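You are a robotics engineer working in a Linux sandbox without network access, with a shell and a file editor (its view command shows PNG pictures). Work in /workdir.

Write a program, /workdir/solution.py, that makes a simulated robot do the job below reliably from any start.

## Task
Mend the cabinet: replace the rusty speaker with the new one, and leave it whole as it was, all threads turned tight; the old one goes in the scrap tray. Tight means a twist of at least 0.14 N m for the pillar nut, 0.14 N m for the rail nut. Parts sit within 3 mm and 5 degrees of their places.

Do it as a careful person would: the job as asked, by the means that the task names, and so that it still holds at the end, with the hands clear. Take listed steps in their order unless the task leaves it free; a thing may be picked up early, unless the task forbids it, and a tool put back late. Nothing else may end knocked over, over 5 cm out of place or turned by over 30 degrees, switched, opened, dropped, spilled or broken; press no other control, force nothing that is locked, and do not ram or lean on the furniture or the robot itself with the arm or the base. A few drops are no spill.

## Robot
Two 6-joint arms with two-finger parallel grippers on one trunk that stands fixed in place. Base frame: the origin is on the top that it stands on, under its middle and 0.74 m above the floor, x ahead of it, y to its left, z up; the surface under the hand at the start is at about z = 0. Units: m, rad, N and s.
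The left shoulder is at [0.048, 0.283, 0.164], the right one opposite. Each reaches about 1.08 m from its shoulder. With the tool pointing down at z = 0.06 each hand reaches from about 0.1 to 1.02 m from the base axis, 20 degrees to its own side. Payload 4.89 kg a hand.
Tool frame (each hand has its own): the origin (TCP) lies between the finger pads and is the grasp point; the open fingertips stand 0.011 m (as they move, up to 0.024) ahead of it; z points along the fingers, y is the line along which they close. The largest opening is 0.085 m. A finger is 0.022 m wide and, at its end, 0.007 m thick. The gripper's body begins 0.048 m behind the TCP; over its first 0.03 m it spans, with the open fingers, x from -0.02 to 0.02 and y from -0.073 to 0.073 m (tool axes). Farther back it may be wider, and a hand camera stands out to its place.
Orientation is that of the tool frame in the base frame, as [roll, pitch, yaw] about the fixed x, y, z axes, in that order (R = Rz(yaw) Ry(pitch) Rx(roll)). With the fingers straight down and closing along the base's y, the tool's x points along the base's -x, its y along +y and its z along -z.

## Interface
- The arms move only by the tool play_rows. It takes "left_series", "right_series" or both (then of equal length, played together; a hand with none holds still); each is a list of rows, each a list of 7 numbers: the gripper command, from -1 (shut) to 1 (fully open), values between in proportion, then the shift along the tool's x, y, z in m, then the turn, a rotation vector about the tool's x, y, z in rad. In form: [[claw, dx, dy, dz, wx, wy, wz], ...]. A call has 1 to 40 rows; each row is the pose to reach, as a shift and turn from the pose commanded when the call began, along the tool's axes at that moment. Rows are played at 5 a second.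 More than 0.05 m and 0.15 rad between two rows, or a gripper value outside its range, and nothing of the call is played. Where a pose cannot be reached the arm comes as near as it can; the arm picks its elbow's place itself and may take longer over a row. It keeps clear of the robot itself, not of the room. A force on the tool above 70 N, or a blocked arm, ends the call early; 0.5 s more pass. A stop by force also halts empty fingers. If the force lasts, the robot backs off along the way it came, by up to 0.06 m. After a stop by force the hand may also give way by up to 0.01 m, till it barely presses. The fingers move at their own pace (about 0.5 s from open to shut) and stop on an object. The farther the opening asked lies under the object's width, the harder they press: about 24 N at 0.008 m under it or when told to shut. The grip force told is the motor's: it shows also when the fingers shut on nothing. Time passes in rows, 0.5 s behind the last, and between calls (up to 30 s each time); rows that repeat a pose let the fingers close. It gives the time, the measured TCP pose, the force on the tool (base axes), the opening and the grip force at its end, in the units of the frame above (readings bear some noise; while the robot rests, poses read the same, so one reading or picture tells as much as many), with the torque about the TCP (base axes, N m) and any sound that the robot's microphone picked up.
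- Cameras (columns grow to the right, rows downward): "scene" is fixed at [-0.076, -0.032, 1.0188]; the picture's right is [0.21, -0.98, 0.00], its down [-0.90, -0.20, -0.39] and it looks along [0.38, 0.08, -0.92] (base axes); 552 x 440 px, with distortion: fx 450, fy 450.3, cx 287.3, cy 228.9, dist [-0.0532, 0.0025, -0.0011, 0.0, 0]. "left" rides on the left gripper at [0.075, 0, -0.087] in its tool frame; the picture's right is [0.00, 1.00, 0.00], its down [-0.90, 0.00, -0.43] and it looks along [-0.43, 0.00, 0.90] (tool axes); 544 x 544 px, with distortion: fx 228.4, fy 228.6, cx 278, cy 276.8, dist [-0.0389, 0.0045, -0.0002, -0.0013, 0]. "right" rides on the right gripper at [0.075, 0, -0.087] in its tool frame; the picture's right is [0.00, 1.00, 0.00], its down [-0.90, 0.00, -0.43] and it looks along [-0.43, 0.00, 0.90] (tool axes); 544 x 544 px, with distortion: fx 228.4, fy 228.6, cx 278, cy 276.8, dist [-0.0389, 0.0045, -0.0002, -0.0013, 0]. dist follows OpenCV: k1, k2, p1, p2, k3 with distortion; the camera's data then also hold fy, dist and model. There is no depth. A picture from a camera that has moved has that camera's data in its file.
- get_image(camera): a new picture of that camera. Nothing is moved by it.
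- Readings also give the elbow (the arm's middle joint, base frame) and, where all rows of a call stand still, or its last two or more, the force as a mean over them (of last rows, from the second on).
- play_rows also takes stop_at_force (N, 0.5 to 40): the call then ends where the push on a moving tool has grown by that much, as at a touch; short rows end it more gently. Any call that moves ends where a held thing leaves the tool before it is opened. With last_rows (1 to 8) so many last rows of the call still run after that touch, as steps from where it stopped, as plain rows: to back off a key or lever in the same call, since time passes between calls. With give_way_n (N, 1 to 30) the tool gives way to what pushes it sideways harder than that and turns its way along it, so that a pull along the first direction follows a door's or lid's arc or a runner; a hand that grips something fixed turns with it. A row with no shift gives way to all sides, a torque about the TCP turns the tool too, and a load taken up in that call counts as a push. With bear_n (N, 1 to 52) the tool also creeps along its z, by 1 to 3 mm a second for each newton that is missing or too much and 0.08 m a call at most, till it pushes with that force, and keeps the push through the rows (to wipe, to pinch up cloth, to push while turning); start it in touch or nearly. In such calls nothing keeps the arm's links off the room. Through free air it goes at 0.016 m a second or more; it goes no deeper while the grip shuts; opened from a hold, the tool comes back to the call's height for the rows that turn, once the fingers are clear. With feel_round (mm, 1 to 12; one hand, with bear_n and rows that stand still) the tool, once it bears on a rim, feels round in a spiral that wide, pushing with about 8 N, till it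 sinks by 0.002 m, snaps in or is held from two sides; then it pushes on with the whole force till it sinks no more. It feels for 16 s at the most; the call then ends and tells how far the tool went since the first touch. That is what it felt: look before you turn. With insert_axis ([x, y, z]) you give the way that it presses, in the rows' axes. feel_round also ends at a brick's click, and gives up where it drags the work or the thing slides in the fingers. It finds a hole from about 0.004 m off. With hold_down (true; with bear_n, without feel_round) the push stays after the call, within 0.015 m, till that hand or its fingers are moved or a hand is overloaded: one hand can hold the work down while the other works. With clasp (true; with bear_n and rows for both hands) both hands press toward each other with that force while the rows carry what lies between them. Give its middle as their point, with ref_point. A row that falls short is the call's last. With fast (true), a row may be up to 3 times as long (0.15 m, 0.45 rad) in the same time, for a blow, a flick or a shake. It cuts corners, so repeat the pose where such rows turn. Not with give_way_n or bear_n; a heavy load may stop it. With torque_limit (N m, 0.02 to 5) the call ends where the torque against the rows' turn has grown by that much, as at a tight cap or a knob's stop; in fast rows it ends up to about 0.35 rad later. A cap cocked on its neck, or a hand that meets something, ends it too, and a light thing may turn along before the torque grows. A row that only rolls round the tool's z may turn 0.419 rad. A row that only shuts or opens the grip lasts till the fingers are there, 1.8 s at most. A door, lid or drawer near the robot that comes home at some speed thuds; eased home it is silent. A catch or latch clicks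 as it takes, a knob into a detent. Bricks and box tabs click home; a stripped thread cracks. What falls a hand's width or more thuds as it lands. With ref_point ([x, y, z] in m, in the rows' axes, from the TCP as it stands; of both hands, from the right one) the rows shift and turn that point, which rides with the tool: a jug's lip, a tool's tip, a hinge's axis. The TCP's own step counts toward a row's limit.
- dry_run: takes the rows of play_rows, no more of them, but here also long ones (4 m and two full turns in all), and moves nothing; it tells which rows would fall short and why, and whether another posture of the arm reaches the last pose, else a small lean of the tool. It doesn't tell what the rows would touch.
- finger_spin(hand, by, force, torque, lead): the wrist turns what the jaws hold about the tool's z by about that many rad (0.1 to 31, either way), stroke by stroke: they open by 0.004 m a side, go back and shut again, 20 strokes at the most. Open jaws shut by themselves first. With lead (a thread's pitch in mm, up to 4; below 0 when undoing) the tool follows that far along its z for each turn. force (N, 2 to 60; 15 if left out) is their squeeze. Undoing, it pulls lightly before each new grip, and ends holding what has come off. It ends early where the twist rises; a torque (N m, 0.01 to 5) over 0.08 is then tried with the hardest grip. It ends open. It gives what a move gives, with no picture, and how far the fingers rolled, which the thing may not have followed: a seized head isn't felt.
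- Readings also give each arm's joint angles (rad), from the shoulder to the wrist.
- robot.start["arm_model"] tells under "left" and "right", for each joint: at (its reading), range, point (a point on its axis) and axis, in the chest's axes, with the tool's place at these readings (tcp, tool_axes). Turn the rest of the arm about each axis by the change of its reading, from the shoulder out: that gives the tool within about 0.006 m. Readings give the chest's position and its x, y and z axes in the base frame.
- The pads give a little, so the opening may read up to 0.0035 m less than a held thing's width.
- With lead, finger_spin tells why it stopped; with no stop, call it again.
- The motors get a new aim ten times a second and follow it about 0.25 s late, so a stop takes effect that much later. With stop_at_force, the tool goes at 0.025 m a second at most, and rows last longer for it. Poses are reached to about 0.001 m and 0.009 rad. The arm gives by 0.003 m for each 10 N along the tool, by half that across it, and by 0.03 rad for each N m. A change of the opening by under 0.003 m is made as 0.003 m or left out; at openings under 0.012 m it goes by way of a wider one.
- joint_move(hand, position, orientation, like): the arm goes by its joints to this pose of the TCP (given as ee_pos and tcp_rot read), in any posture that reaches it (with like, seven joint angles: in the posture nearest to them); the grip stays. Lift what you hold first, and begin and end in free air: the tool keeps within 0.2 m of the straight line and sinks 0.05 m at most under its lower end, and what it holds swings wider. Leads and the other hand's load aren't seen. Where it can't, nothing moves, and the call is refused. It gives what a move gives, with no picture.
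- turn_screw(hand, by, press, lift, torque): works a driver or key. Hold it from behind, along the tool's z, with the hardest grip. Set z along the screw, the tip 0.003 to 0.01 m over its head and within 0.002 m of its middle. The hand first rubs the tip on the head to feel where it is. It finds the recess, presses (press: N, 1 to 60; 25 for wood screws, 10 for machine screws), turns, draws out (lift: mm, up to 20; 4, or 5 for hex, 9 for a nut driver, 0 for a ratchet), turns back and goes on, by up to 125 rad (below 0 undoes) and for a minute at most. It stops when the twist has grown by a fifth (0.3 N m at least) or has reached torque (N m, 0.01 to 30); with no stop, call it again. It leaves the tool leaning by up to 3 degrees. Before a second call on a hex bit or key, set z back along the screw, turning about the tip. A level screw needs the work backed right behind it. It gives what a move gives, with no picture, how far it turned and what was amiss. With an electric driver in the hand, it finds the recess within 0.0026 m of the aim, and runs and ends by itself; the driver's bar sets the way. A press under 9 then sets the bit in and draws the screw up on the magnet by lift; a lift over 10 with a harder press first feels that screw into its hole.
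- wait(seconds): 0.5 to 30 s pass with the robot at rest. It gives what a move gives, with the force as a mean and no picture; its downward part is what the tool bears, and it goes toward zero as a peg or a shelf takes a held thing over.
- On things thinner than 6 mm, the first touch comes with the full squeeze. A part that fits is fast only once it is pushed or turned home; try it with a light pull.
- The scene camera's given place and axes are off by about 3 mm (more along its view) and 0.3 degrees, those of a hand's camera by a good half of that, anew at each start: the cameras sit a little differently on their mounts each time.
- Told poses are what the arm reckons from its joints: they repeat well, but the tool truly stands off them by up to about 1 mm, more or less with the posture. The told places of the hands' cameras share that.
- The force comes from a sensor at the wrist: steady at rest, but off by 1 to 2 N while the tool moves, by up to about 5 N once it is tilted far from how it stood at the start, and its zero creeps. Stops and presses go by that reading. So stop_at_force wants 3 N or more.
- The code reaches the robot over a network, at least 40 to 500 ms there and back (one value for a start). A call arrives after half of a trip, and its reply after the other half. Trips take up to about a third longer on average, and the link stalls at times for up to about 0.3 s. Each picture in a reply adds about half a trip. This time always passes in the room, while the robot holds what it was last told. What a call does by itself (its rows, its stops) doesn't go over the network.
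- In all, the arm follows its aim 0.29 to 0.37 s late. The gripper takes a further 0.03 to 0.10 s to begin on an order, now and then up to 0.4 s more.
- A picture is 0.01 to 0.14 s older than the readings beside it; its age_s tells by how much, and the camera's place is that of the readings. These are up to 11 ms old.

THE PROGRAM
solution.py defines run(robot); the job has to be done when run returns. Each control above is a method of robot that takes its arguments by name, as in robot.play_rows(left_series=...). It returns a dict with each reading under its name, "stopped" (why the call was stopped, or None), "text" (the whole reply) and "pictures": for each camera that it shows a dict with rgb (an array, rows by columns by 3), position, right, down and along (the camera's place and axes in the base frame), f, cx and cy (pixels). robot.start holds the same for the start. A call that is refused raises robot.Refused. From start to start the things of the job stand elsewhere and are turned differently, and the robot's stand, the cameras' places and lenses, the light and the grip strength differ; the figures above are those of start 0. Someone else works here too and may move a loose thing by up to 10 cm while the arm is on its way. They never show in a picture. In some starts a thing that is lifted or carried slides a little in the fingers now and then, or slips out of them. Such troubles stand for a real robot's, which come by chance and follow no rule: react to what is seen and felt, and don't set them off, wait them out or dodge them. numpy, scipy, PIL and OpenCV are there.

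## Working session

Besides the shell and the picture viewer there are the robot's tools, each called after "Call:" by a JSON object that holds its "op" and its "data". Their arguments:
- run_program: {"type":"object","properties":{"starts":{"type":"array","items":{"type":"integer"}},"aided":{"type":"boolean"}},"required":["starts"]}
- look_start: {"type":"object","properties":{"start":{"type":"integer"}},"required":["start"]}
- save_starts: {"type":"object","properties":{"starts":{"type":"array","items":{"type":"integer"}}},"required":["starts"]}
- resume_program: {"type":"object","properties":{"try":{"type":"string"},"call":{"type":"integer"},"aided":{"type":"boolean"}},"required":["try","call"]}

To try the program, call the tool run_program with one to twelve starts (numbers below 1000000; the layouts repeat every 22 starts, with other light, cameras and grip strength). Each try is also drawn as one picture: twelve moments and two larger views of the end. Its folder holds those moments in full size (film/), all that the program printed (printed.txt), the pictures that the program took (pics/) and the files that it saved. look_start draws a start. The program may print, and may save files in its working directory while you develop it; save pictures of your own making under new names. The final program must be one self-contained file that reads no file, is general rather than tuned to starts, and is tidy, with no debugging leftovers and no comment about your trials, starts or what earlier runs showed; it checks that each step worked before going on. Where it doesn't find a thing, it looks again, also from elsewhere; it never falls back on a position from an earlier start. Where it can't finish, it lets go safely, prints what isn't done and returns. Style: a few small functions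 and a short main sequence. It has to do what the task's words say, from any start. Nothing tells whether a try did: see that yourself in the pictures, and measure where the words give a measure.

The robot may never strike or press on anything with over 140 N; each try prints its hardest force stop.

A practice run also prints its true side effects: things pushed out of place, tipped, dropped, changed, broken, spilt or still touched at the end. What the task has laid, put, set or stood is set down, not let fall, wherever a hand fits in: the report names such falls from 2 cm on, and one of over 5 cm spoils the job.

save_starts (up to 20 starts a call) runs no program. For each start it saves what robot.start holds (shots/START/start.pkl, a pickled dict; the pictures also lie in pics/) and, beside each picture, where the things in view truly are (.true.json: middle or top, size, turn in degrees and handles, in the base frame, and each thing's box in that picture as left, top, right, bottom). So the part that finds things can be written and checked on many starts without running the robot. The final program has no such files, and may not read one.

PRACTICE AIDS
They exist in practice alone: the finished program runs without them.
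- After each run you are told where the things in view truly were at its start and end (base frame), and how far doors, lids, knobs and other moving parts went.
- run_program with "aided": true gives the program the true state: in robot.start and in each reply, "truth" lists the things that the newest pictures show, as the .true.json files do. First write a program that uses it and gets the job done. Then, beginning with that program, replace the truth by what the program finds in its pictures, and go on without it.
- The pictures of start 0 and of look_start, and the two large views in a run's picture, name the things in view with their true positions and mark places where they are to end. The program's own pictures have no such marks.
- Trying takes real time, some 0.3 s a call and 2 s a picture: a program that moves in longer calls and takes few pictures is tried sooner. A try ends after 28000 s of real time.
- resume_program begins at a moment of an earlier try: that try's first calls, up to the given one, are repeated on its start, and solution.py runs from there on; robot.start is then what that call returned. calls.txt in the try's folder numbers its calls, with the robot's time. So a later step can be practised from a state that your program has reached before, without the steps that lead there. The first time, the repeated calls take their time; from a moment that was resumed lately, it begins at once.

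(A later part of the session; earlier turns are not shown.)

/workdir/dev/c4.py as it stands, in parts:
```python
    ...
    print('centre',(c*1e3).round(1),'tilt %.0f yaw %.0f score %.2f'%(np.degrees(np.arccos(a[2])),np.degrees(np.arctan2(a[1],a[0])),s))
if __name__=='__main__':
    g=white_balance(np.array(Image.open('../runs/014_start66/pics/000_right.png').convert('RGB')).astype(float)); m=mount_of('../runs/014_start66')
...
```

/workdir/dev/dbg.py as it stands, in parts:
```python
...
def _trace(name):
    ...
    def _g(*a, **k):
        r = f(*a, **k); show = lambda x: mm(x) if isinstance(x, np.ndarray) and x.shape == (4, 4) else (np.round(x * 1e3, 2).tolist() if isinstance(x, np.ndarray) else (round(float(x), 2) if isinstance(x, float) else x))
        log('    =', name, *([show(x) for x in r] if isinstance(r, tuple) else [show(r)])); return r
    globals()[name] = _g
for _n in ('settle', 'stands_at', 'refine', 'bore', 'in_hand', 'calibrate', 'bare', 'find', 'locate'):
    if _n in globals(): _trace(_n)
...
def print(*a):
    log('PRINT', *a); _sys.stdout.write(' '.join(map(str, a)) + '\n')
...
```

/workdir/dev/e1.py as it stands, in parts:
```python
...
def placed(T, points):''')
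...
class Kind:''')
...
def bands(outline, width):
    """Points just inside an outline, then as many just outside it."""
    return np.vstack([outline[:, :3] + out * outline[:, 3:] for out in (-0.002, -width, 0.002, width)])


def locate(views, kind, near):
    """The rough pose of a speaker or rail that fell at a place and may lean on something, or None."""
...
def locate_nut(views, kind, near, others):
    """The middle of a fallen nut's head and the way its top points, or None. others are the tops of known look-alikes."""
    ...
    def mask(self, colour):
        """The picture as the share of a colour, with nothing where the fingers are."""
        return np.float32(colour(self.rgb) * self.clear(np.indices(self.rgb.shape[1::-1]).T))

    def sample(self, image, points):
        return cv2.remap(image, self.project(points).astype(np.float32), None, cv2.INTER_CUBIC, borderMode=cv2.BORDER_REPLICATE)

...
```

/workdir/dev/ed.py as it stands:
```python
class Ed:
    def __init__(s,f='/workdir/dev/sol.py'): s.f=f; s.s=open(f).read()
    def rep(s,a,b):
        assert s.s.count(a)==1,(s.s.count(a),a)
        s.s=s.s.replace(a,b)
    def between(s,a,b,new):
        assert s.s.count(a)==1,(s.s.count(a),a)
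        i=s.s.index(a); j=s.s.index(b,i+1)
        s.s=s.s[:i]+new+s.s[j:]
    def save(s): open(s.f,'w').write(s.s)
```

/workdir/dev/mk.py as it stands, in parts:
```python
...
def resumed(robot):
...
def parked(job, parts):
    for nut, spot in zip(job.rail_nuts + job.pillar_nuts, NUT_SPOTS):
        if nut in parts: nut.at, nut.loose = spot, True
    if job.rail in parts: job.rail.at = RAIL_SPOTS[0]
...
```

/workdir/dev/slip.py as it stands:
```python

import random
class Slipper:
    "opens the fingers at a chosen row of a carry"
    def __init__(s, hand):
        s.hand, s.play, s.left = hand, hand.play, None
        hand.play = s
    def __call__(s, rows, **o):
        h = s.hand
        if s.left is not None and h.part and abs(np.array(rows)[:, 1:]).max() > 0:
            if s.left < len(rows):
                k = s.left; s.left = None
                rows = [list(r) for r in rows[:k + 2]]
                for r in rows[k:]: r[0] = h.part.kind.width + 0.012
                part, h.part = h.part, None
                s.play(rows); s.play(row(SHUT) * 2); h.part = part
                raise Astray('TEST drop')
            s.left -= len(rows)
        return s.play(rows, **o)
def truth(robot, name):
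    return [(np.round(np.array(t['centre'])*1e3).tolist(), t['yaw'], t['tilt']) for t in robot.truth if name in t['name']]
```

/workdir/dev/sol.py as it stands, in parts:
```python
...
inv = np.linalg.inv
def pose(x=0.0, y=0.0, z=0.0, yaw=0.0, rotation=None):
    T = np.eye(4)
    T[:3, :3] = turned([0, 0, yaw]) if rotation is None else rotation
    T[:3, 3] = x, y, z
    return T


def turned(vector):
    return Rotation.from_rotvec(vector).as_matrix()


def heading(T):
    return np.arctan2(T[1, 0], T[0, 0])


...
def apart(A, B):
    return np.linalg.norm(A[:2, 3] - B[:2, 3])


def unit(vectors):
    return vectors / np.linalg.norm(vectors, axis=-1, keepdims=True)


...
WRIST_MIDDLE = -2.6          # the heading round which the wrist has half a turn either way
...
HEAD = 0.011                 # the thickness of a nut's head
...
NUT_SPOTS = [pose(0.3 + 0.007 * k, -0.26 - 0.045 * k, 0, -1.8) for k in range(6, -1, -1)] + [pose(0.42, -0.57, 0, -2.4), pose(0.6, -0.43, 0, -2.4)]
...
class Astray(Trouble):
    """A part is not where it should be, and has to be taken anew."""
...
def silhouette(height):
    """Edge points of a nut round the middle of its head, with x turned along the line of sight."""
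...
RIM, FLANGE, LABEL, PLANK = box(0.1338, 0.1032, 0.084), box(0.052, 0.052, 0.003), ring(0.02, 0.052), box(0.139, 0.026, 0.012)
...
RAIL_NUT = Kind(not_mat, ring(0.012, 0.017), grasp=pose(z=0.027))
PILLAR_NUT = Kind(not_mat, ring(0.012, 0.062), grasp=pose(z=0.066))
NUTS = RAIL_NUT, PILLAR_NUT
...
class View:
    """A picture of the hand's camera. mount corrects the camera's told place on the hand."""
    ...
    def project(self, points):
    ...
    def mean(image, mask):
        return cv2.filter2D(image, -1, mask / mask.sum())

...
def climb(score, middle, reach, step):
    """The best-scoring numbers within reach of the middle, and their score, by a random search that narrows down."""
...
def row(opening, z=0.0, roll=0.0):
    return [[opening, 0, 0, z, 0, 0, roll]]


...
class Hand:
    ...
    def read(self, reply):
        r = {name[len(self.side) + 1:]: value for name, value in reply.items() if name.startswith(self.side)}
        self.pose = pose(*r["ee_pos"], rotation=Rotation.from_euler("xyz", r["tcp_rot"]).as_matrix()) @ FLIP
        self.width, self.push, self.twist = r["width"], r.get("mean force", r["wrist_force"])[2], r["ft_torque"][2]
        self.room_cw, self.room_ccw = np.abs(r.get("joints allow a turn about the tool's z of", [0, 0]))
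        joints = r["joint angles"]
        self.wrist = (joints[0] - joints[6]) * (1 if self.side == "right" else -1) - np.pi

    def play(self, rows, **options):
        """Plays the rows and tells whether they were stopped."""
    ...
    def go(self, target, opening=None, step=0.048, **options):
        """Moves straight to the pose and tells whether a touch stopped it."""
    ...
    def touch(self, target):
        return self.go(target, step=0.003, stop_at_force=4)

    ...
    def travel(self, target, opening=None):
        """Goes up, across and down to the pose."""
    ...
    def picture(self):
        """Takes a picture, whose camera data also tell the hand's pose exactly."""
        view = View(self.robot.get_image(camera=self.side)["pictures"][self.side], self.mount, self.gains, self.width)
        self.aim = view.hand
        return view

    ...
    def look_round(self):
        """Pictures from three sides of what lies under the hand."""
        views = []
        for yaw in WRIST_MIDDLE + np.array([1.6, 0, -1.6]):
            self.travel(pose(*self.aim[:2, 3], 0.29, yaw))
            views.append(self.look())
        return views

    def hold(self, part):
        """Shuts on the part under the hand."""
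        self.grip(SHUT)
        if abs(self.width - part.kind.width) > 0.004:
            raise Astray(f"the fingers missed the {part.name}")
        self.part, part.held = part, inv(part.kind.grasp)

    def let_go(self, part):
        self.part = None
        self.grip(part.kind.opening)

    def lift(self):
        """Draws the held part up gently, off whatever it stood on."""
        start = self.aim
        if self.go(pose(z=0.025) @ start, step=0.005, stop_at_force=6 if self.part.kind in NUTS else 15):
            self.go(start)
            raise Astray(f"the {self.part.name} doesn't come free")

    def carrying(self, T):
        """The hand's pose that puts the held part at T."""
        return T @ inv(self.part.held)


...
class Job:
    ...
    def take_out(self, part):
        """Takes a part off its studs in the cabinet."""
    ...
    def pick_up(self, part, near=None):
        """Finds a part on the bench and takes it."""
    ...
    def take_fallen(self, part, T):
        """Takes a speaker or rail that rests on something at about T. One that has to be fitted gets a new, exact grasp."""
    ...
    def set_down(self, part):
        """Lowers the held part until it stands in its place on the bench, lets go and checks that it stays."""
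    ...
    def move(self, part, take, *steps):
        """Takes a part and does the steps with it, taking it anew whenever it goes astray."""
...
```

View /tmp/m.png

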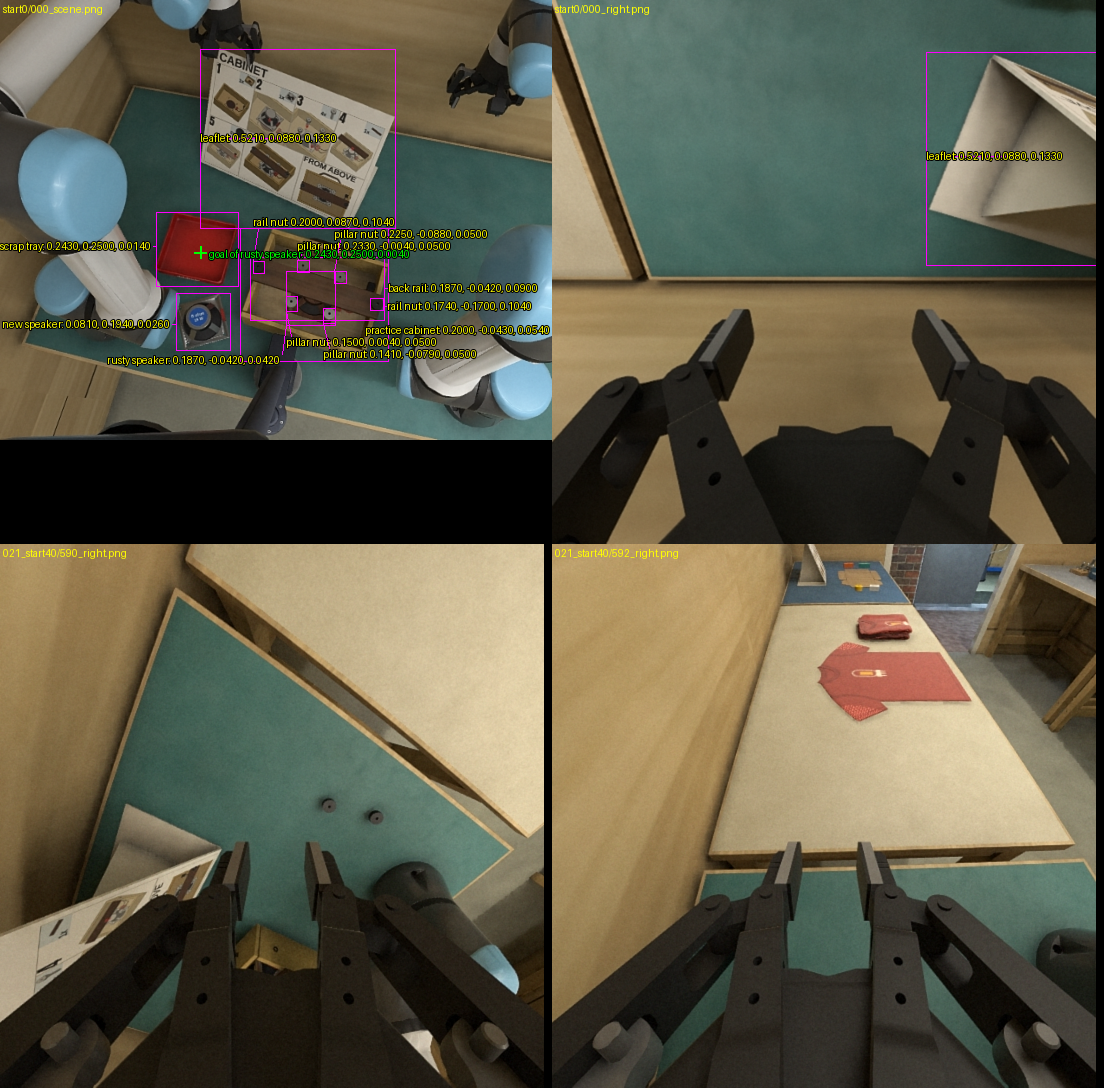

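```bash
cd /workdir && cat > /tmp/e.py <<'EOF'
import sys; sys.path.insert(0,'/workdir/dev')
from ed import Ed
e=Ed()
e.between("NUT_SPOTS = ","RAIL_SPOTS",'''NUT_SPOTS = [pose(0.342, -0.53, 0, -1.8), pose(0.385, -0.56, 0, -1.8)] + [pose(0.328 - 0.007 * k, -0.44 + 0.045 * k, 0, -1.8) for k in range(5)]
NUT_SPOTS += [pose(0.44, -0.57, 0, -2.4), pose(0.6, -0.43, 0, -2.4)]
TURNING_SPOT = pose(0.335, -0.485, 0, -np.pi)
''')
e.rep('''HIGH = 0.2 ''','''UP = np.array([0.0, 0.0, 1.0])
ARM_BASE = pose(0.06, -0.42)
KEEP_OUT = 0.25              # nearer than this to its base, the arm can't hold the hand upright
HIGH = 0.2 ''')
e.rep('''def at_height(T, z):''','''def frame(origin, z, x):
    """The pose with that z axis, and its x axis as near to x as can be."""
    y = unit(np.cross(z, x))
    return pose(*origin, rotation=np.transpose([np.cross(y, z), y, z]))


def at_height(T, z):''')
e.between("def locate_nut(","def stands_at",'''def locate_nut(views, kind, near, reach, cabinet, others):
    """The middle of a fallen nut's head and the way its top points, or None. others are the poses of known look-alikes."""
    masks, outline = [view.mask(grey) for view in views], bands(silhouette(kind.top[2]), 0.005)
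    inside, outside = np.split(np.arange(len(outline)), 2)
    flanks = [outside[side * outline[outside, 1] > -0.001] for side in (1, -1)]

    def lying(x):
        axis = unit(x[:, 3:])
        sin, cos = np.linalg.norm(axis[:, :2], axis=1), axis[:, 2]
        rest = np.maximum(0.011 * sin + HEAD / 2 * abs(cos), 0.0055 * sin + (kind.top[2] - HEAD / 2) * cos)
        raised = (abs(placed(inv(cabinet), x[:, :3])[:, :2]) < RIM[:, :2].max(0) + 0.005).all(1)
        return np.c_[x[:, :2], rest + raised * x[:, 2]], axis

    def contrast(view, mask, head, axis):
        ray = head - view.camera[:3, 3]
        side = unit(np.cross(ray, axis) * np.sign((ray * axis).sum(1, keepdims=True)))
        seen = view.sample(mask, outline @ np.stack([np.cross(side, axis), side, axis], 1) + head[:, None])
        return seen[:, inside].mean(1) - np.max([seen[:, flank].mean(1) for flank in flanks], 0)

    def score(x):
        head, axis = lying(x)
        taken = sum(np.linalg.norm(head - other, axis=1) < 0.018 for other in others)
        return np.mean([contrast(view, mask, head, axis) for view, mask in zip(views, masks)], 0) - taken
    x, best = climb(score, np.r_[near[:2, 3], 0.056, 0, 0, 0], np.array([reach, reach, 0.04, 1, 1, 1]), np.repeat([0.008, 0.25], 3))
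    return [v[0] for v in lying(x[None])] + [best]


''')
e.rep('''def rolls(''','''def over(T, z, yaw):
    """An upright pose of the hand at that height, as near over T as the arm's base allows."""
    out = T[:2, 3] - ARM_BASE[:2, 3]
    return pose(*ARM_BASE[:2, 3] + unit(out) * max(np.linalg.norm(out), KEEP_OUT), z, yaw)


def rolls(''')
e.between("    def look_round(self):","    def hold(",'''    def look_round(self, T, z=0.29):
        """Pictures of a place from three sides."""
        views = []
        for yaw in WRIST_MIDDLE + np.array([1.6, 0, -1.6]) * np.sign(self.wrist - WRIST_MIDDLE):
            if apart(self.aim, over(T, z, yaw)) > 0.003:
                self.travel(over(T, z, yaw))
            self.go(over(T, z, yaw))
            views.append(self.picture())
        return views

''')
e.rep("[at_height(last, 0.24), lookout]","[over(last, 0.24, heading(last)), lookout]")
e.rep('''            hand.travel(at_height(T @ kind.grasp, 0.11), kind.opening)
''','''            if apart(T, ARM_BASE) < KEEP_OUT:
                raise Astray(f"the {part.name} stands too near the arm's base")
            hand.travel(at_height(T @ kind.grasp, 0.11), kind.opening)
''')
e.between("    def retrieve(","    def set_down(",'''    def clear_side(self, point):
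        """The way in which the hand has to lean over a point to stay off the cabinet's walls and the arm's base."""
        local = placed(inv(self.cabinet), point)[:2]
        past = abs(local) - RIM[:, :2].max(0) + 0.005
        room = past + 0.06 if past.max() < 0 else (past.max() - 0.06) * (past > 0) * (past.max() < 0.06)
        walls = self.cabinet[:2, :2] @ (-np.sign(local) * np.where(past < -0.06, 0, room)) * 8
        out = point[:2] - ARM_BASE[:2, 3]
        return unit(np.r_[walls + unit(out) * max(KEEP_OUT + 0.02 - np.linalg.norm(out), 0) * 6, 1])

    def stand_up(self, part, head, axis):
        """Takes a nut by its head, however it lies, and sets it down as upright as the hand can turn it."""
        hand, kind = self.hand, part.kind
        grasp = frame(head, self.clear_side(head), axis + [-0.02, 0, 0]) @ pose(z=0.015)
        hand.travel(grasp @ pose(z=0.09), 0.04)
        hand.go(grasp @ pose(z=0.03))
        if hand.go(grasp, step=0.005, stop_at_force=5):
            hand.play(row(hand.asked, 0.002))
        hand.hold(part)
        turn = min(np.arccos(np.clip(axis @ grasp[:3, 2], -1, 1)), 1.47 if kind is PILLAR_NUT else 1.25)
        part.held = pose(z=-0.015, rotation=turned([0, turn, 0])) @ pose(z=HEAD / 2 - kind.top[2])
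        hand.lift()
        hand.travel(at_height(TURNING_SPOT, HIGH))
        hand.travel(hand.carrying(pose(z=0.015) @ TURNING_SPOT))
        hand.touch(hand.carrying(pose(z=-0.008) @ TURNING_SPOT))
        hand.let_go(part)
        hand.play(row(hand.asked, 0.04))
        hand.travel(at_height(TURNING_SPOT, HIGH))

    def right_nut(self, part, near):
        """Finds a fallen nut and sees to it that it stands upright on the bench, within reach. Tells where."""
        others = [placed(self.cabinet @ nut.home if nut.at is None or not nut.loose else nut.at, nut.kind.top - UP * HEAD / 2)
                  for nut in self.rail_nuts + self.pillar_nuts if nut is not part]
        for _ in range(4):
            head, axis, score = locate_nut(self.hand.look_round(near), part.kind, near, 0.15, self.cabinet, others)
            if score < 0.25:
                break
            near = pose(*head[:2], 0, -1.8)
            head, axis, score = locate_nut(self.hand.look_round(near, head[2] + 0.12), part.kind, near, 0.015, self.cabinet, others)
            if axis[2] > 0.93 and head[2] < part.kind.top[2] and apart(near, ARM_BASE) > KEEP_OUT + 0.005:
                break
            self.stand_up(part, head, axis)
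            near = pose(*TURNING_SPOT[:2, 3], 0, -1.8)
        return near

    def retrieve(self, part):
        """Takes a part anew from wherever it has come to lie."""
        hand, kind = self.hand, part.kind
        near = pose(*hand.pose[:2, 3], 0, heading(hand.pose))
        if kind in NUTS:
            if apart(near, self.cabinet @ part.home) < 0.02:
                try:
                    return self.take_out(part)
                except Astray as trouble:
                    print(trouble)
                    hand.let_go(part)
            near = self.right_nut(part, near)
        else:
            T = locate(hand.look_round(near), kind, near)
            if T is not None:
                top = placed(T, kind.top)
                if top[2] > kind.top[2] + 0.006:
                    return self.take_fallen(part, T)
                near = pose(*top[:2], 0, heading(T))
        self.pick_up(part, near)

''')
e.rep('''            if apart(self.aim, over(T, z, yaw)) > 0.003:
                self.travel(over(T, z, yaw))
            self.go(over(T, z, yaw))
''','''            (self.go if views else self.travel)(over(T, z, yaw))
''')
e.save()
EOF
python3 /tmp/e.py && sed -i "s/'find', 'locate')/'find', 'locate', 'locate_nut')/; s/if isinstance(r, tuple) else/if isinstance(r, (tuple, list)) else/" dev/dbg.py && grep -n "take_out\|pick_up" runs/016_start71/log.txt | cut -c1-110 | awk 'NR%3==1' | head -70
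```

```text
44:21 take_out.look.picture LOOK 
49:24 take_out.unscrew.play t50 [189.8,-163.5,123.2] q0.42 F [0.9,1.0,-6.0] T [0.04,-0.01,0.0] w22.9 g27   
52:27 take_out.unscrew.play t77 [190.2,-163.4,125.6] q0.45 F [2.1,1.8,-8.2] T [0.06,0.0,0.01] w23.1 g28   
55:30 take_out.unscrew.play t104 [190.4,-163.4,130.0] q0.48 F [0.2,-0.4,-0.1] T [0.07,0.02,0.02] w23.9 g28   
86:51 take_out.go.play t136 [201.9,93.6,123.0] q-1.62 F [0.6,-0.6,0.1] T [0.08,0.06,0.02] w31.9 g0 {'stop_at_f
89:54 take_out.unscrew.play t154 [202.2,93.9,124.6] q0.89 F [0.9,0.7,-5.6] T [0.05,0.02,0.0] w22.9 g28   
92:57 take_out.unscrew.play t180 [202.7,93.9,127.5] q0.92 F [1.3,0.9,-5.1] T [0.04,0.05,0.0] w23.9 g28   
98:63 take_out.roll.play t206 [202.3,93.8,157.8] q-1.62 F [0.6,-0.5,-0.5] T [0.09,0.08,0.02] w23.9 g28   
152:98 take_out.look.picture LOOK 
157:101 take_out.unscrew.play t273 [235.8,-79.2,85.5] q0.60 F [1.5,0.3,-6.0] T [0.04,0.07,-0.02] w22.9 g28   
160:104 take_out.unscrew.play t300 [235.7,-79.6,88.1] q0.45 F [1.2,-0.1,-6.0] T [0.1,0.01,-0.02] w23.5 g28   
163:107 take_out.unscrew.play t326 [236.1,-79.2,92.5] q0.48 F [1.1,-0.4,-1.0] T [0.15,0.07,0.0] w23.5 g28   
196:128 take_out.go.play t358 [152.7,-75.1,84.4] q-1.62 F [0.5,-0.9,-0.7] T [0.14,0.07,0.02] w32.3 g0 {'stop_a
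199:131 take_out.unscrew.play t376 [152.3,-75.2,85.6] q0.72 F [0.6,1.1,-6.1] T [0.09,0.08,0.01] w22.1 g28   
202:134 take_out.unscrew.play t402 [152.4,-75.0,88.2] q0.75 F [0.6,0.9,-6.0] T [0.13,0.03,0.01] w23.5 g28   
208:140 take_out.roll.play t428 [152.3,-75.5,118.9] q-1.62 F [-0.3,-0.8,-0.6] T [0.13,-0.06,0.0] w23.5 g28   
239:158 take_out.unscrew.play t454 [156.5,9.2,85.2] q-1.62 F [-0.0,-0.6,-0.3] T [0.12,-0.03,0.01] w32.3 g0   
242:161 take_out.unscrew.play t479 [156.7,8.9,87.2] q0.84 F [0.3,0.5,-5.5] T [0.14,0.06,-0.01] w23.5 g27   
245:164 take_out.unscrew.play t506 [156.8,9.1,90.1] q0.87 F [-0.5,0.6,-6.2] T [0.2,-0.02,-0.01] w22.1 g28   
278:185 take_out.look.picture LOOK 
283:188 take_out.unscrew.play t557 [240.4,4.4,85.0] q0.60 F [0.5,-0.4,-6.2] T [0.15,-0.07,0.0] w23.5 g28   
286:191 take_out.unscrew.play t584 [240.7,4.8,87.9] q0.62 F [-0.1,0.5,-6.0] T [0.12,-0.06,0.0] w22.1 g27   
289:194 take_out.unscrew.play t610 [240.1,4.8,92.4] q0.65 F [-0.8,-0.9,-1.0] T [0.07,-0.07,0.01] w23.5 g28   
323:216 take_out.go.play t649 [196.0,-34.7,72.9] q-1.62 F [-0.3,-0.4,-0.5] T [0.05,-0.05,0.01] w75.2 g0 {'stop
362:236 pick_up.go.play t684 [58.1,183.3,57.3] q-1.76 F [-0.2,-0.6,-0.2] T [0.09,-0.04,0.0] w75.6 g0 {'stop_at
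418:264 pick_up.go.play t726 [314.8,-349.8,66.0] q-1.80 F [0.4,0.0,0.4] T [0.01,0.05,0.02] w32.3 g0 {'stop_at_
495:319 pick_up.go.play t848 [321.1,-394.5,85.7] q-1.80 F [-0.2,-0.4,-0.1] T [0.07,-0.04,0.0] w31.9 g0   
561:372 pick_up.look.picture LOOK 
568:376 move.pick_up.picture LOOK 
644:432 pick_up.go.play t1105 [336.1,-485.7,65.1] q-1.80 F [-0.5,-0.8,0.0] T [0.12,-0.08,0.03] w32.3 g0 {'stop
712:482 pick_up.go.play t1223 [493.8,-488.2,43.5] q-0.81 F [0.1,-0.8,-0.2] T [0.12,0.02,0.03] w69.9 g0   
768:510 pick_up.go.play t1266 [299.9,-259.4,47.2] q-1.80 F [0.0,-0.6,-0.4] T [0.1,0.0,0.02] w32.3 g0   
835:564 pick_up.look.picture LOOK 
842:568 move.pick_up.picture LOOK rail nut [308,-305,9] y-37 t2
```

```bash
cd /workdir && cat > /tmp/e.py <<'EOF'
import sys; sys.path.insert(0,'/workdir/dev')
from ed import Ed
e=Ed()
e.rep('''        others = [placed(self.cabinet @ nut.home if nut.at is None or not nut.loose else nut.at, nut.kind.top - UP * HEAD / 2)
                  for nut in self.rail_nuts + self.pillar_nuts if nut is not part]
''','''        others = [self.cabinet @ nut.home if nut.at is None else nut.at for nut in self.rail_nuts + self.pillar_nuts if nut is not part]
''')
e.rep("np.linalg.norm(head - other, axis=1) < 0.018","np.linalg.norm(head[:, :2] - other[:2, 3], axis=1) < 0.014")
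e.save()
EOF
python3 /tmp/e.py && cat dev/sol.py dev/dbg.py > solution.py && python3 -c "import ast;ast.parse(open('solution.py').read())"
```

```text
(no output)
```

Call:
{"op": "run_program", "data": {"starts": [40,79], "aided": true}}

```text
start 40: the program ran to its end; ended at 1404 s after 613 calls; force stops 0; side effects: none; picture: runs/022_start40/film.png
truly, at the start (base frame, m): practice cabinet middle [0.204, -0.012, 0.054], turned -92.0 degrees; new speaker middle [0.072, 0.261, 0.026], turned -92.0 degrees; back rail middle [0.191, -0.012, 0.09], turned -92.0 degrees; pillar nut middle [0.151, 0.032, 0.05], turned -92.0 degrees; pillar nut middle [0.235, 0.029, 0.05], turned -92.0 degrees; pillar nut middle [0.148, -0.052, 0.05], turned -92.0 degrees; pillar nut middle [0.231, -0.055, 0.05], turned -92.0 degrees; rail nut middle [0.196, 0.117, 0.104], turned -92.0 degrees; rail nut middle [0.186, -0.14, 0.104], turned -92.0 degrees; rusty speaker middle [0.191, -0.012, 0.042], turned -92.0 degrees; scrap tray top [0.243, 0.25, 0.004], turned -90.0 degrees; leaflet middle [0.539, -0.083, 0.133], turned -87.0 degrees
truly, at the end (base frame, m): practice cabinet middle [0.202, -0.015, 0.054], turned -92.0 degrees; new speaker middle [0.19, -0.014, 0.042], turned -92.0 degrees; back rail middle [0.19, -0.015, 0.09], turned -92.0 degrees; pillar nut middle [0.15, 0.029, 0.05], turned -75.0 degrees; pillar nut middle [0.233, 0.026, 0.05], turned -89.0 degrees; pillar nut middle [0.146, -0.055, 0.05], turned -96.0 degrees; pillar nut middle [0.23, -0.058, 0.05], turned -73.0 degrees; rail nut middle [0.195, 0.114, 0.104], turned -103.0 degrees; rail nut middle [0.184, -0.143, 0.104], turned -83.0 degrees; rusty speaker middle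 [0.242, 0.249, 0.03], turned -90.0 degrees; scrap tray middle [0.243, 0.25, 0.014], turned -90.0 degrees; leaflet middle [0.539, -0.083, 0.133], turned -87.0 degrees
The speaker is replaced and all nuts are tight.

start 79: the program ran to its end; ended at 1549 s after 618 calls; force stops 0; side effects: none; picture: runs/022_start79/film.png
truly, at the start (base frame, m): practice cabinet middle [0.197, -0.017, 0.054], turned -81.0 degrees; new speaker middle [0.064, 0.208, 0.026], turned -91.0 degrees; back rail middle [0.185, -0.019, 0.09], turned -81.0 degrees; pillar nut middle [0.137, 0.016, 0.05], turned -81.0 degrees; pillar nut middle [0.22, 0.029, 0.05], turned -81.0 degrees; pillar nut middle [0.15, -0.067, 0.05], turned -81.0 degrees; pillar nut middle [0.233, -0.054, 0.05], turned -81.0 degrees; rail nut middle [0.164, 0.108, 0.104], turned -81.0 degrees; rail nut middle [0.205, -0.146, 0.104], turned -81.0 degrees; rusty speaker middle [0.185, -0.019, 0.042], turned -81.0 degrees; scrap tray top [0.243, 0.25, 0.004], turned -90.0 degrees; leaflet middle [0.526, -0.059, 0.133], turned -80.0 degrees; scrap tray middle [0.243, 0.25, 0.014], turned -90.0 degrees
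truly, at the end (base frame, m): practice cabinet middle [0.194, -0.02, 0.054], turned -81.0 degrees; new speaker middle [0.181, -0.022, 0.042], turned -83.0 degrees; back rail middle [0.181, -0.022, 0.09], turned -82.0 degrees; pillar nut middle [0.133, 0.014, 0.05], turned -84.0 degrees; pillar nut middle [0.216, 0.026, 0.05], turned -59.0 degrees; pillar nut middle [0.146, -0.07, 0.05], turned -39.0 degrees; pillar nut middle [0.229, -0.057, 0.05], turned -50.0 degrees; rail nut middle [0.162, 0.106, 0.104], turned -74.0 degrees; rail nut middle [0.2, -0.149, 0.104], turned -47.0 degrees; rusty speaker middle [0.243, 0.249, 0.03], turned -90.0 degrees; scrap tray top [0.243, 0.25, 0.004], turned -90.0 degrees; scrap tray middle [0.243, 0.25, 0.014], turned -90.0 degrees; leaflet middle [0.526, -0.059, 0.133], turned -80.0 degrees
the fingers missed the new speaker
The speaker is replaced and all nuts are tight.
```

```bash
cd /workdir && grep -n -B22 -A40 "fingers missed" runs/022_start79/log.txt | cut -c1-190 | grep -v "= fit\|= agree"; grep -n "pick_up.look\|LOOK.*pick_up\|search.look" runs/022_start40/log.txt | cut -c1-140
```

```text
345-228 rise.go.play t670 [243.1,248.2,120.6] q-1.57 F [-0.7,-0.5,0.0] T [0.06,-0.1,0.0] w75.2 g0   
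346-229 set_down.look.picture LOOK rusty sp [243,249,30] y-90 t0
347-    = settle (243.0 248.5 4.4 | 0.32 -0.29 -90.03)
349-    = stands_at True
351-    = refine (243.0 249.7 -0.0 | 0.00 -0.00 -90.12)
352-230 rise.go.play t672 [243.1,248.5,199.9] q-1.57 F [0.6,0.0,-0.6] T [0.01,0.12,0.01] w75.2 g0   
353-231 travel.go.play t676 [280.2,-29.5,319.9] q-3.15 F [0.3,0.1,0.2] T [-0.03,0.07,0.02] w75.2 g0   
354-232 search.look.picture LOOK 
356-    = refine (63.8 207.6 0.0 | 0.00 -0.00 -90.66)
357-    = find (63.8 207.6 0.0 | 0.00 -0.00 -90.66)
358-233 travel.go.play t681 [63.0,208.3,201.1] q-1.58 F [0.4,-0.3,-0.5] T [0.04,0.05,0.02] w75.2 g0   
359-234 travel.go.play t682 [62.5,208.7,112.3] q-1.58 F [0.1,-0.1,0.3] T [0.01,0.01,0.03] w75.2 g0   
360-235 pick_up.look.picture LOOK 
362-    = refine (63.5 208.2 0.0 | 0.00 -0.00 -90.66)
363-    = find (63.5 208.2 0.0 | 0.00 -0.00 -90.66)
364-236 pick_up.go.play t684 [64.5,207.2,76.8] q-1.58 F [0.1,-0.3,0.2] T [0.05,0.02,0.0] w75.2 g0   
365-237 pick_up.go.play t686 [64.2,207.7,56.7] q-1.59 F [0.7,-0.4,0.7] T [0.03,0.11,0.0] w75.2 g0 {'stop_at_force': 8}  
366-238 hold.grip.play t688 [64.1,207.6,56.8] q-1.59 F [0.5,-0.4,0.7] T [0.05,0.09,-0.01] w0.0 g29   
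367:PRINT the fingers missed the new speaker
368-239 let_go.grip.play t690 [64.1,207.6,56.7] q-1.59 F [0.5,-0.4,0.7] T [0.02,0.08,-0.02] w75.2 g0   
369-240 rise.go.play t691 [64.3,207.7,200.2] q-1.59 F [0.1,-0.3,0.1] T [0.06,0.01,0.01] w75.2 g0   
370-241 travel.go.play t693 [65.1,207.4,289.6] q-1.00 F [0.4,-0.6,-0.4] T [0.08,0.05,-0.02] w75.2 g0   
371-242 retrieve.look_round.picture LOOK new spea [24,277,26] y-91 t0
372-243 look_round.go.play t697 [64.5,207.3,290.0] q-2.60 F [0.7,0.0,0.1] T [0.0,0.1,0.02] w75.2 g0   
373-244 retrieve.look_round.picture LOOK 
374-245 look_round.go.play t701 [64.1,207.8,289.7] q-4.20 F [-0.2,0.0,0.4] T [-0.01,-0.03,0.02] w75.2 g0   
375-246 retrieve.look_round.picture LOOK 
376-    = locate (22.7 275.9 0.2 | -1.69 -1.19 -90.81)
377-247 travel.go.play t711 [24.5,277.4,240.6] q-1.59 F [0.4,-0.9,0.4] T [0.13,0.05,-0.01] w75.2 g0   
378-248 search.look.picture LOOK 
380-    = refine (24.4 276.1 -0.0 | 0.00 -0.00 -91.44)
381-    = find (24.4 276.1 -0.0 | 0.00 -0.00 -91.44)
382-249 travel.go.play t713 [24.5,276.3,199.4] q-1.60 F [0.5,-0.5,0.1] T [0.05,0.06,0.02] w75.2 g0   
383-250 travel.go.play t714 [24.7,276.5,109.7] q-1.60 F [-0.1,0.2,0.5] T [-0.02,-0.02,0.0] w75.2 g0   
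384-251 pick_up.look.picture LOOK 
386-    = refine (24.1 276.8 0.0 | 0.00 -0.00 -91.38)
387-    = find (24.1 276.8 0.0 | 0.00 -0.00 -91.38)
388-252 pick_up.go.play t716 [24.1,276.7,77.1] q-1.60 F [0.7,0.6,0.7] T [-0.11,0.07,0.03] w75.2 g0   
389-253 pick_up.go.play t718 [23.9,276.4,56.6] q-1.60 F [0.8,0.2,0.1] T [-0.03,0.13,-0.01] w75.2 g0 {'stop_at_force': 8}  
390-254 hold.grip.play t721 [24.0,276.3,56.9] q-1.60 F [0.4,0.2,0.6] T [-0.04,0.24,-0.02] w56.1 g36   
391-255 lift.go.play t723 [23.6,276.4,81.9] q-1.60 F [0.3,0.6,-5.2] T [-0.09,0.05,-0.02] w56.1 g36 {'stop_at_force': 15}  
392-256 move.put_in.play t724 [23.6,276.5,82.0] q-1.60 F [0.3,0.6,-5.0] T [-0.1,0.02,-0.02] w56.1 g37   
393-257 rise.go.play t726 [24.6,276.9,199.7] q-1.60 F [0.4,0.1,-4.4] T [0.0,0.06,-0.01] w56.1 g37   
394-258 travel.go.play t728 [183.4,-20.0,199.8] q-1.43 F [-0.5,0.3,-3.9] T [-0.06,-0.06,-0.01] w56.1 g36   
395-259 find_cabinet.look.picture LOOK new spea [184,-22,169] y-82 t7
396-    = settle (183.7 -25.1 143.6 | -0.13 -7.47 -81.85)
398-    = in_hand (5.3 -0.3 -56.3 | 0.02 -7.51 -0.09)
400-260 line_up.go.play t731 [184.2,-22.3,96.2] q-1.42 F [0.3,0.4,-3.1] T [-0.06,0.03,0.04] w56.1 g36   
401-261 line_up.look.picture LOOK new spea [184,-20,65] y-81 t0
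402-    = settle (183.7 -20.6 39.4 | -0.02 -0.30 -81.22)
404-    = in_hand (5.4 -0.4 -56.3 | -0.09 -7.67 -0.28)
405-262 line_up.go.play t734 [184.2,-20.0,94.8] q-1.41 F [0.1,0.3,-3.5] T [-0.07,0.02,0.03] w56.1 g36   
406-263 line_up.look.picture LOOK new spea [184,-18,63] y-80 t1
407-    = settle (183.3 -17.9 38.4 | 0.04 0.34 -80.64)
6:6 search.look.picture LOOK practice [204,-12,54] y-92 t0; new spea [72,261,26] y-92 t0; back rai [191,-12,90] y-92 t0; pillar n [151,32,50
310:209 search.look.picture LOOK 
354:232 search.look.picture LOOK 
360:235 pick_up.look.picture LOOK 
395:254 search.look.picture LOOK 
401:257 pick_up.look.picture LOOK 
468:309 search.look.picture LOOK pillar n [231,-56,50] y-73 t0
474:312 pick_up.look.picture LOOK 
544:363 search.look.picture LOOK pillar n [147,-54,50] y-96 t0
550:366 pick_up.look.picture LOOK 
625:422 search.look.picture LOOK new spea [190,-14,42] y-92 t0; pillar n [150,30,50] y-74 t0; pillar n [147,-54,50] y-95 t0; pillar n [231,-
631:425 pick_up.look.picture LOOK 
690:471 search.look.picture LOOK pillar n [234,27,50] y-89 t0
696:474 pick_up.look.picture LOOK 
746:499 search.look.picture LOOK 
752:502 pick_up.look.picture LOOK 
827:558 search.look.picture LOOK practice [202,-15,54] y-92 t0; pillar n [149,29,50] y-75 t0; pillar n [233,26,50] y-89 t0; pillar n [146,-5
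833:561 pick_up.look.picture LOOK 
```

```bash
cd /workdir && sed -n 462,468p runs/022_start40/log.txt | cut -c1-120; sed -n 820,828p runs/022_start40/log.txt | cut -c1-120; cat > dev/nutdrop.py <<'EOF'

import pickle
_cases = []
_ln = locate_nut
def locate_nut(views, kind, near, reach, cabinet, others):
    r = _ln(views, kind, near, reach, cabinet, others)
    name = 'pillar nut' if kind is PILLAR_NUT else 'rail nut'
    _cases.append(dict(views=[(v.lens, v.opening) for v in views], kind=name, near=near, reach=reach, cabinet=cabinet, others=others, truth=_job.hand.robot.truth, mount=_job.hand.mount, gains=_job.hand.gains))
    pickle.dump(_cases, open('cases.pkl', 'wb'))
    if r is None: print('   none'); return r
    c = r[0] - r[1] * (kind.top[2] / 2 - HEAD / 2)
    ts = [t for t in _job.hand.robot.truth if t['name'] == name and all(np.linalg.norm(np.array(t['centre'][:2]) - o[:2, 3]) > 0.004 for o in others)]
    print('   est', np.round(c * 1e3).astype(int).tolist(), 't%.0f' % np.degrees(np.arccos(r[1][2])), *['s%.2f' % s for s in r[2:]], 'true', *['%s t%d' % (np.round(np.array(t['centre']) * 1e3).astype(int).tolist(), t['tilt']) for t in ts])
    return r
def trial(job, part, to, k, z=None):
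    "takes the parked part, drops it on the way, recovers it and parks it again"
    global _job; _job = job
    hand = job.hand
    print('TRIAL', part.name, to, k, z)
    job.pick_up(part)
    try:
        if z:
            hand.travel(pose(*to[:2], z, to[2])); job.slip.left = 0; hand.go(pose(z=0.004) @ hand.aim)
        job.slip.left = k
        hand.travel(pose(*to[:2], HIGH, to[2]))
    except Astray:
        hand.let_go(part)
    job.move(part, job.retrieve, job.park)
EOF
cat dev/slip.py dev/nutdrop.py > dev/exp.py; cat >> dev/exp.py <<'EOF'
def _run(robot):
    job = resumed(robot); job.slip = Slipper(job.hand)
    parked(job, job.rail_nuts + job.pillar_nuts + [job.rail])
    p = job.pillar_nuts[3]
    for to, k, z in [((0.25, -0.2, -1.8), 0, None), ((0.27, -0.27, -1.0), 0, 0.12), ((0.25, -0.33, -2.5), 0, 0.13), ((0.19, -0.02, -1.6), 3, None)]:
        try:
            trial(job, p, to, k, z)
        except Trouble as t:
            print('FAILED', t); break
EOF
python3 dev/mk.py runs/022_start40 dev/exp.py
```

```text
303 fasten.tighten.play t775 [230.5,-56.2,84.5] q-4.43 F [0.4,-0.4,0.5] T [0.12,0.22,0.23] w22.0 g43   
304 tighten.grip.play t776 [230.5,-56.2,84.4] q-4.44 F [0.2,-0.3,0.3] T [0.04,0.03,0.01] w32.0 g0   
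305 rise.go.play t777 [230.2,-56.5,114.9] q-4.44 F [0.4,-0.2,-0.3] T [0.02,0.06,0.0] w32.0 g0   
306 fasten.roll.play t779 [230.3,-56.5,114.8] q-1.60 F [0.4,-0.6,0.0] T [0.06,0.06,0.0] w32.0 g0   
307 rise.go.play t781 [230.1,-56.3,200.1] q-1.60 F [0.5,-0.6,-0.5] T [0.06,0.08,0.01] w32.0 g0   
308 travel.go.play t783 [317.8,-395.4,239.9] q-1.81 F [0.5,-0.1,0.0] T [-0.02,0.06,0.0] w32.0 g0   
309 search.look.picture LOOK pillar n [231,-56,50] y-73 t0
551 fasten.tighten.play t1275 [184.1,-142.2,122.0] q-4.55 F [4.6,1.3,0.1] T [0.1,0.38,0.29] w22.3 g43   
552 fasten.tighten.play t1277 [184.3,-142.5,122.1] q-4.64 F [5.0,1.5,0.1] T [0.26,0.32,0.26] w22.3 g42   
553 tighten.grip.play t1278 [183.5,-142.7,122.9] q-4.66 F [1.5,-0.0,-0.2] T [0.01,0.1,0.01] w32.0 g0   
554 rise.go.play t1279 [183.5,-142.7,152.5] q-4.66 F [0.6,-0.3,-0.2] T [-0.01,0.08,0.01] w32.0 g0   
555 fasten.roll.play t1282 [183.4,-142.5,152.3] q-1.61 F [0.8,-0.5,-0.3] T [0.01,0.11,0.01] w32.0 g0   
556 rise.go.play t1283 [183.5,-142.4,200.5] q-1.61 F [0.7,0.0,-0.7] T [-0.05,0.08,0.0] w32.0 g0   
557 travel.go.play t1286 [379.5,-562.5,240.2] q-1.81 F [0.5,-0.1,-0.1] T [-0.05,0.05,0.01] w32.0 g0   
558 search.look.picture LOOK practice [202,-15,54] y-92 t0; pillar n [149,29,50] y-75 t0; pillar n [233,26,50] y-89 t0; 
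    = bore [385.72, -559.85, 17.0]
```

Call:
{"op": "resume_program", "data": {"try": "022_start40", "call": 306, "aided": true}}

```text
start 40: the program ran to its end; ended at 1043 s after 147 calls; force stops 0; side effects: none; picture: runs/023_start40/film.png
truly, at the start (base frame, m): practice cabinet middle [0.204, -0.012, 0.054], turned -92.0 degrees; new speaker middle [0.072, 0.261, 0.026], turned -92.0 degrees; back rail middle [0.191, -0.012, 0.09], turned -92.0 degrees; pillar nut middle [0.151, 0.032, 0.05], turned -92.0 degrees; pillar nut middle [0.235, 0.029, 0.05], turned -92.0 degrees; pillar nut middle [0.148, -0.052, 0.05], turned -92.0 degrees; pillar nut middle [0.231, -0.055, 0.05], turned -92.0 degrees; rail nut middle [0.196, 0.117, 0.104], turned -92.0 degrees; rail nut middle [0.186, -0.14, 0.104], turned -92.0 degrees; rusty speaker middle [0.191, -0.012, 0.042], turned -92.0 degrees; scrap tray top [0.243, 0.25, 0.004], turned -90.0 degrees; leaflet middle [0.539, -0.083, 0.133], turned -87.0 degrees
truly, at the end (base frame, m): practice cabinet middle [0.203, -0.013, 0.054], turned -92.0 degrees; new speaker middle [0.191, -0.013, 0.042], turned -92.0 degrees; back rail middle [0.481, -0.476, 0.006], turned -46.0 degrees; pillar nut middle [0.315, -0.349, 0.031], turned -37.0 degrees; pillar nut middle [0.308, -0.305, 0.031], turned -67.0 degrees; pillar nut middle [0.322, -0.395, 0.031], turned -61.0 degrees; pillar nut middle [0.231, -0.056, 0.05], turned -73.0 degrees; rusty speaker middle [0.242, 0.249, 0.03], turned -90.0 degrees; leaflet middle [0.577, -0.08, 0.133], turned -88.0 degrees; scrap tray middle [0.243, 0.25, 0.014], turned -90.0 degrees
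TRIAL pillar nut (0.25, -0.2, -1.8) 0 None
   est [449, -194, 9] t85 s0.65 true [308, -305, 31] t0 [231, -56, 50] t0
   est [450, -207, 13] t95 s0.51 true [308, -305, 31] t0 [231, -56, 50] t0
the fingers missed the pillar nut
   est [451, -67, 12] t77 s0.65 true [308, -305, 31] t0 [231, -56, 50] t0
   est [451, -74, 17] t67 s0.61 true [308, -305, 31] t0 [231, -56, 50] t0
the fingers missed the pillar nut
   est [457, -70, 15] t71 s0.61 true [308, -305, 31] t0 [231, -56, 50] t0
   est [457, -78, 18] t66 s0.59 true [308, -305, 31] t0 [231, -56, 50] t0
the fingers missed the pillar nut
   est [463, -71, 15] t71 s0.62 true [308, -305, 31] t0 [231, -56, 50] t0
   est [463, -72, 15] t72 s0.59 true [308, -305, 31] t0 [231, -56, 50] t0
the fingers missed the pillar nut
   est [472, -70, 14] t74 s0.63 true [308, -305, 31] t0 [231, -56, 50] t0
   est [472, -76, 17] t67 s0.60 true [308, -305, 31] t0 [231, -56, 50] t0
the fingers missed the pillar nut
   est [478, -67, 16] t70 s0.63 true [308, -305, 31] t0 [231, -56, 50] t0
   est [478, -75, 18] t65 s0.61 true [308, -305, 31] t0 [231, -56, 50] t0
the fingers missed the pillar nut
FAILED the pillar nut keeps going astray
```

```bash
cd /workdir && ls runs/023_start40 && cat > dev/c5.py <<'EOF'
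from t3 import *
import pickle,time,sol
def load(run):
    out=[]
    for c in pickle.load(open('/workdir/runs/%s/cases.pkl'%run,'rb')):
        c['V']=[View(l,c['mount'],c['gains'],o) for l,o in c['views']]
        c['K']=PILLAR_NUT if c['kind']=='pillar nut' else RAIL_NUT
        c['ts']=[t for t in c['truth'] if t['name']==c['kind'] and all(np.linalg.norm(np.array(t['centre'][:2])-o[:2,3])>0.004 for o in c['others'])]
        out.append(c)
    return out
def draw(c,res,mask=grey,half=None):
    out=[];kind=c['K']
    for v in c['V']:
        im=np.repeat((v.mask(mask)*255).astype(np.uint8)[...,None],3,2); im=(0.35*im+0.65*v.rgb.clip(0,255)).astype(np.uint8)
        for h,a,*s in res:
            p=v.project(np.array([h+a*0.0055,h-a*(kind.top[2]-0.0055)])).round().astype(int)
            cv2.line(im,tuple(p[0]),tuple(p[1]),(255,0,0),1); cv2.circle(im,tuple(p[0]),1,(255,0,0),-1)
        out.append(im[:330])
    return np.hstack(out)
def tell(c,r):
    if r is None: return 'none'
    k=c['K']; ce=r[0]-r[1]*(k.top[2]/2-0.0055)
    return 'est %s t%.0f %s true %s'%(np.round(ce*1e3).astype(int).tolist(),np.degrees(np.arccos(r[1][2])),['%.2f'%s for s in r[2:]],['%s t%d'%(np.round(np.array(t['centre'])*1e3).astype(int).tolist(),t['tilt']) for t in c['ts']])
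def go(c): return sol.locate_nut(c['V'],c['K'],c['near'],c['reach'],c['cabinet'],c['others'])
if __name__=='__main__':
    cs=load(sys.argv[1]); ims=[]
    for i in map(int,sys.argv[2:]):
        t=time.time(); r=go(cs[i]); print(i,tell(cs[i],r),'%.1fs'%(time.time()-t)); ims.append(draw(cs[i],[] if r is None else [r]))
    Image.fromarray(np.vstack(ims)).save('/tmp/m.png')
EOF
cd dev && python3 c5.py 023_start40 0 1; grep -v "= " ../runs/023_start40/log.txt | head -40 | cut -c1-170
```

```text
calls.txt
cases.pkl
film
film.png
log.txt
pics
printed.txt
solution.py
0 est [449, -194, 9] t85 ['0.65'] true ['[308, -305, 31] t0', '[231, -56, 50] t0'] 5.2s
1 est [450, -207, 13] t95 ['0.51'] true ['[308, -305, 31] t0', '[231, -56, 50] t0'] 4.2s
PRINT TRIAL pillar nut (0.25, -0.2, -1.8) 0 None
1 go.play t781 [229.9,-56.3,200.0] q-1.60 F [0.5,-0.6,-0.5] T [0.06,0.08,0.01] w32.0 g0   
2 go.play t783 [306.7,-305.3,239.1] q-1.80 F [0.5,0.2,-0.3] T [-0.07,0.06,0.01] w32.0 g0   
3 search.look.picture LOOK practice [203,-13,54] y-92 t0; new spea [191,-13,42] y-92 t0; back rai [481,-476,6] y-46 t0; pillar n [315,-349,31] y-37 t0; pillar n [308,-305
4 go.play t784 [308.6,-305.7,199.9] q-1.80 F [0.3,-0.2,0.0] T [0.01,0.03,0.01] w32.0 g0   
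5 go.play t786 [308.7,-305.4,110.0] q-1.80 F [0.1,-0.5,0.3] T [0.04,0.01,0.01] w32.0 g0   
6 pick_up.look.picture LOOK 
7 go.play t787 [308.5,-305.2,85.7] q-1.80 F [0.7,-0.6,0.1] T [0.06,0.09,0.01] w32.0 g0   
8 go.play t789 [308.4,-305.1,66.0] q-1.80 F [0.2,-0.2,0.1] T [0.04,0.02,0.02] w32.0 g0 {'stop_at_force': 8}  
9 grip.play t790 [308.5,-305.1,66.1] q-1.80 F [0.3,-0.2,0.4] T [0.04,0.04,0.01] w23.0 g43   
10 trial.pick_up.picture LOOK pillar n [309,-305,31] y-49 t0
11 go.play t793 [308.5,-305.0,90.5] q-1.80 F [0.3,-0.6,-1.1] T [0.07,0.05,0.0] w23.0 g43 {'stop_at_force': 6}  
12 go.play t794 [308.6,-305.0,163.1] q-1.80 F [-0.1,-0.3,-0.6] T [0.04,-0.01,0.0] w33.5 g0   
13 go.play t796 [308.6,-305.0,163.1] q-1.80 F [0.4,-0.4,-0.6] T [0.07,0.08,0.0] w0.0 g34   
14 grip.play t797 [308.7,-304.9,163.6] q-1.80 F [0.5,-0.4,-0.6] T [0.02,0.09,0.0] w32.0 g0   
15 go.play t798 [308.6,-304.8,199.8] q-1.80 F [0.6,0.0,-0.1] T [-0.02,0.08,0.0] w32.0 g0   
16 go.play t800 [308.7,-304.1,289.6] q-1.00 F [0.3,-0.2,-0.3] T [0.02,0.04,-0.01] w32.0 g0   
17 right_nut.look_round.picture LOOK pillar n [308,-305,31] y-67 t0
18 go.play t804 [309.0,-304.5,289.9] q-2.60 F [0.2,-0.5,-0.2] T [0.05,0.01,0.01] w32.0 g0   
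19 right_nut.look_round.picture LOOK 
20 go.play t807 [309.0,-304.8,290.2] q-4.20 F [0.2,-0.5,-0.2] T [0.06,0.03,0.01] w32.0 g0   
21 right_nut.look_round.picture LOOK 
PRINT    est [449, -194, 9] t85 s0.65 true [308, -305, 31] t0 [231, -56, 50] t0
22 go.play t814 [447.2,-169.5,200.3] q-4.21 F [0.2,-0.4,0.1] T [0.05,0.0,0.02] w32.0 g0   
23 go.play t815 [446.6,-168.8,131.9] q-4.21 F [1.0,0.0,0.1] T [-0.01,0.14,0.03] w32.0 g0   
24 right_nut.look_round.picture LOOK 
25 go.play t819 [447.1,-168.9,131.4] q-2.60 F [0.5,-0.1,-0.2] T [0.01,0.07,0.0] w32.0 g0   
26 right_nut.look_round.picture LOOK 
27 go.play t822 [447.5,-168.8,131.2] q-1.00 F [0.6,0.2,-0.1] T [-0.03,0.07,0.03] w32.0 g0   
28 right_nut.look_round.picture LOOK 
PRINT    est [450, -207, 13] t95 s0.51 true [308, -305, 31] t0 [231, -56, 50] t0
29 go.play t828 [447.2,-169.0,200.1] q-1.00 F [0.5,-0.3,-0.6] T [0.03,0.08,0.0] w32.0 g0   
30 go.play t833 [445.2,-179.1,199.9] q-3.80 F [0.4,0.2,-0.4] T [-0.04,0.07,0.01] w40.0 g0   
31 go.play t835 [444.8,-182.1,199.7] q-4.50 F [0.7,0.1,-0.4] T [-0.03,0.1,0.0] w40.0 g0   
32 go.play t836 [444.2,-181.9,116.4] q-4.49 F [0.6,-0.5,0.1] T [0.04,0.06,0.01] w40.0 g0   
33 go.play t837 [444.6,-182.0,57.1] q-4.49 F [-1.8,-1.0,3.2] T [0.05,-0.08,-0.01] w40.0 g0   
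34 go.play t838 [444.2,-182.2,56.8] q-4.49 F [0.8,-0.4,-0.2] T [0.03,0.1,0.0] w40.0 g0 {'stop_at_force': 5} STOP3: the force on the tool changed by as much  
35 stand_up.play t839 [445.0,-181.7,58.8] q-4.49 F [0.1,0.3,-0.4] T [-0.07,-0.01,0.0] w40.0 g0   
36 grip.play t841 [444.9,-181.7,58.8] q-4.49 F [0.2,0.1,-0.3] T [-0.03,-0.01,0.01] w0.0 g34   
PRINT the fingers missed the pillar nut
```

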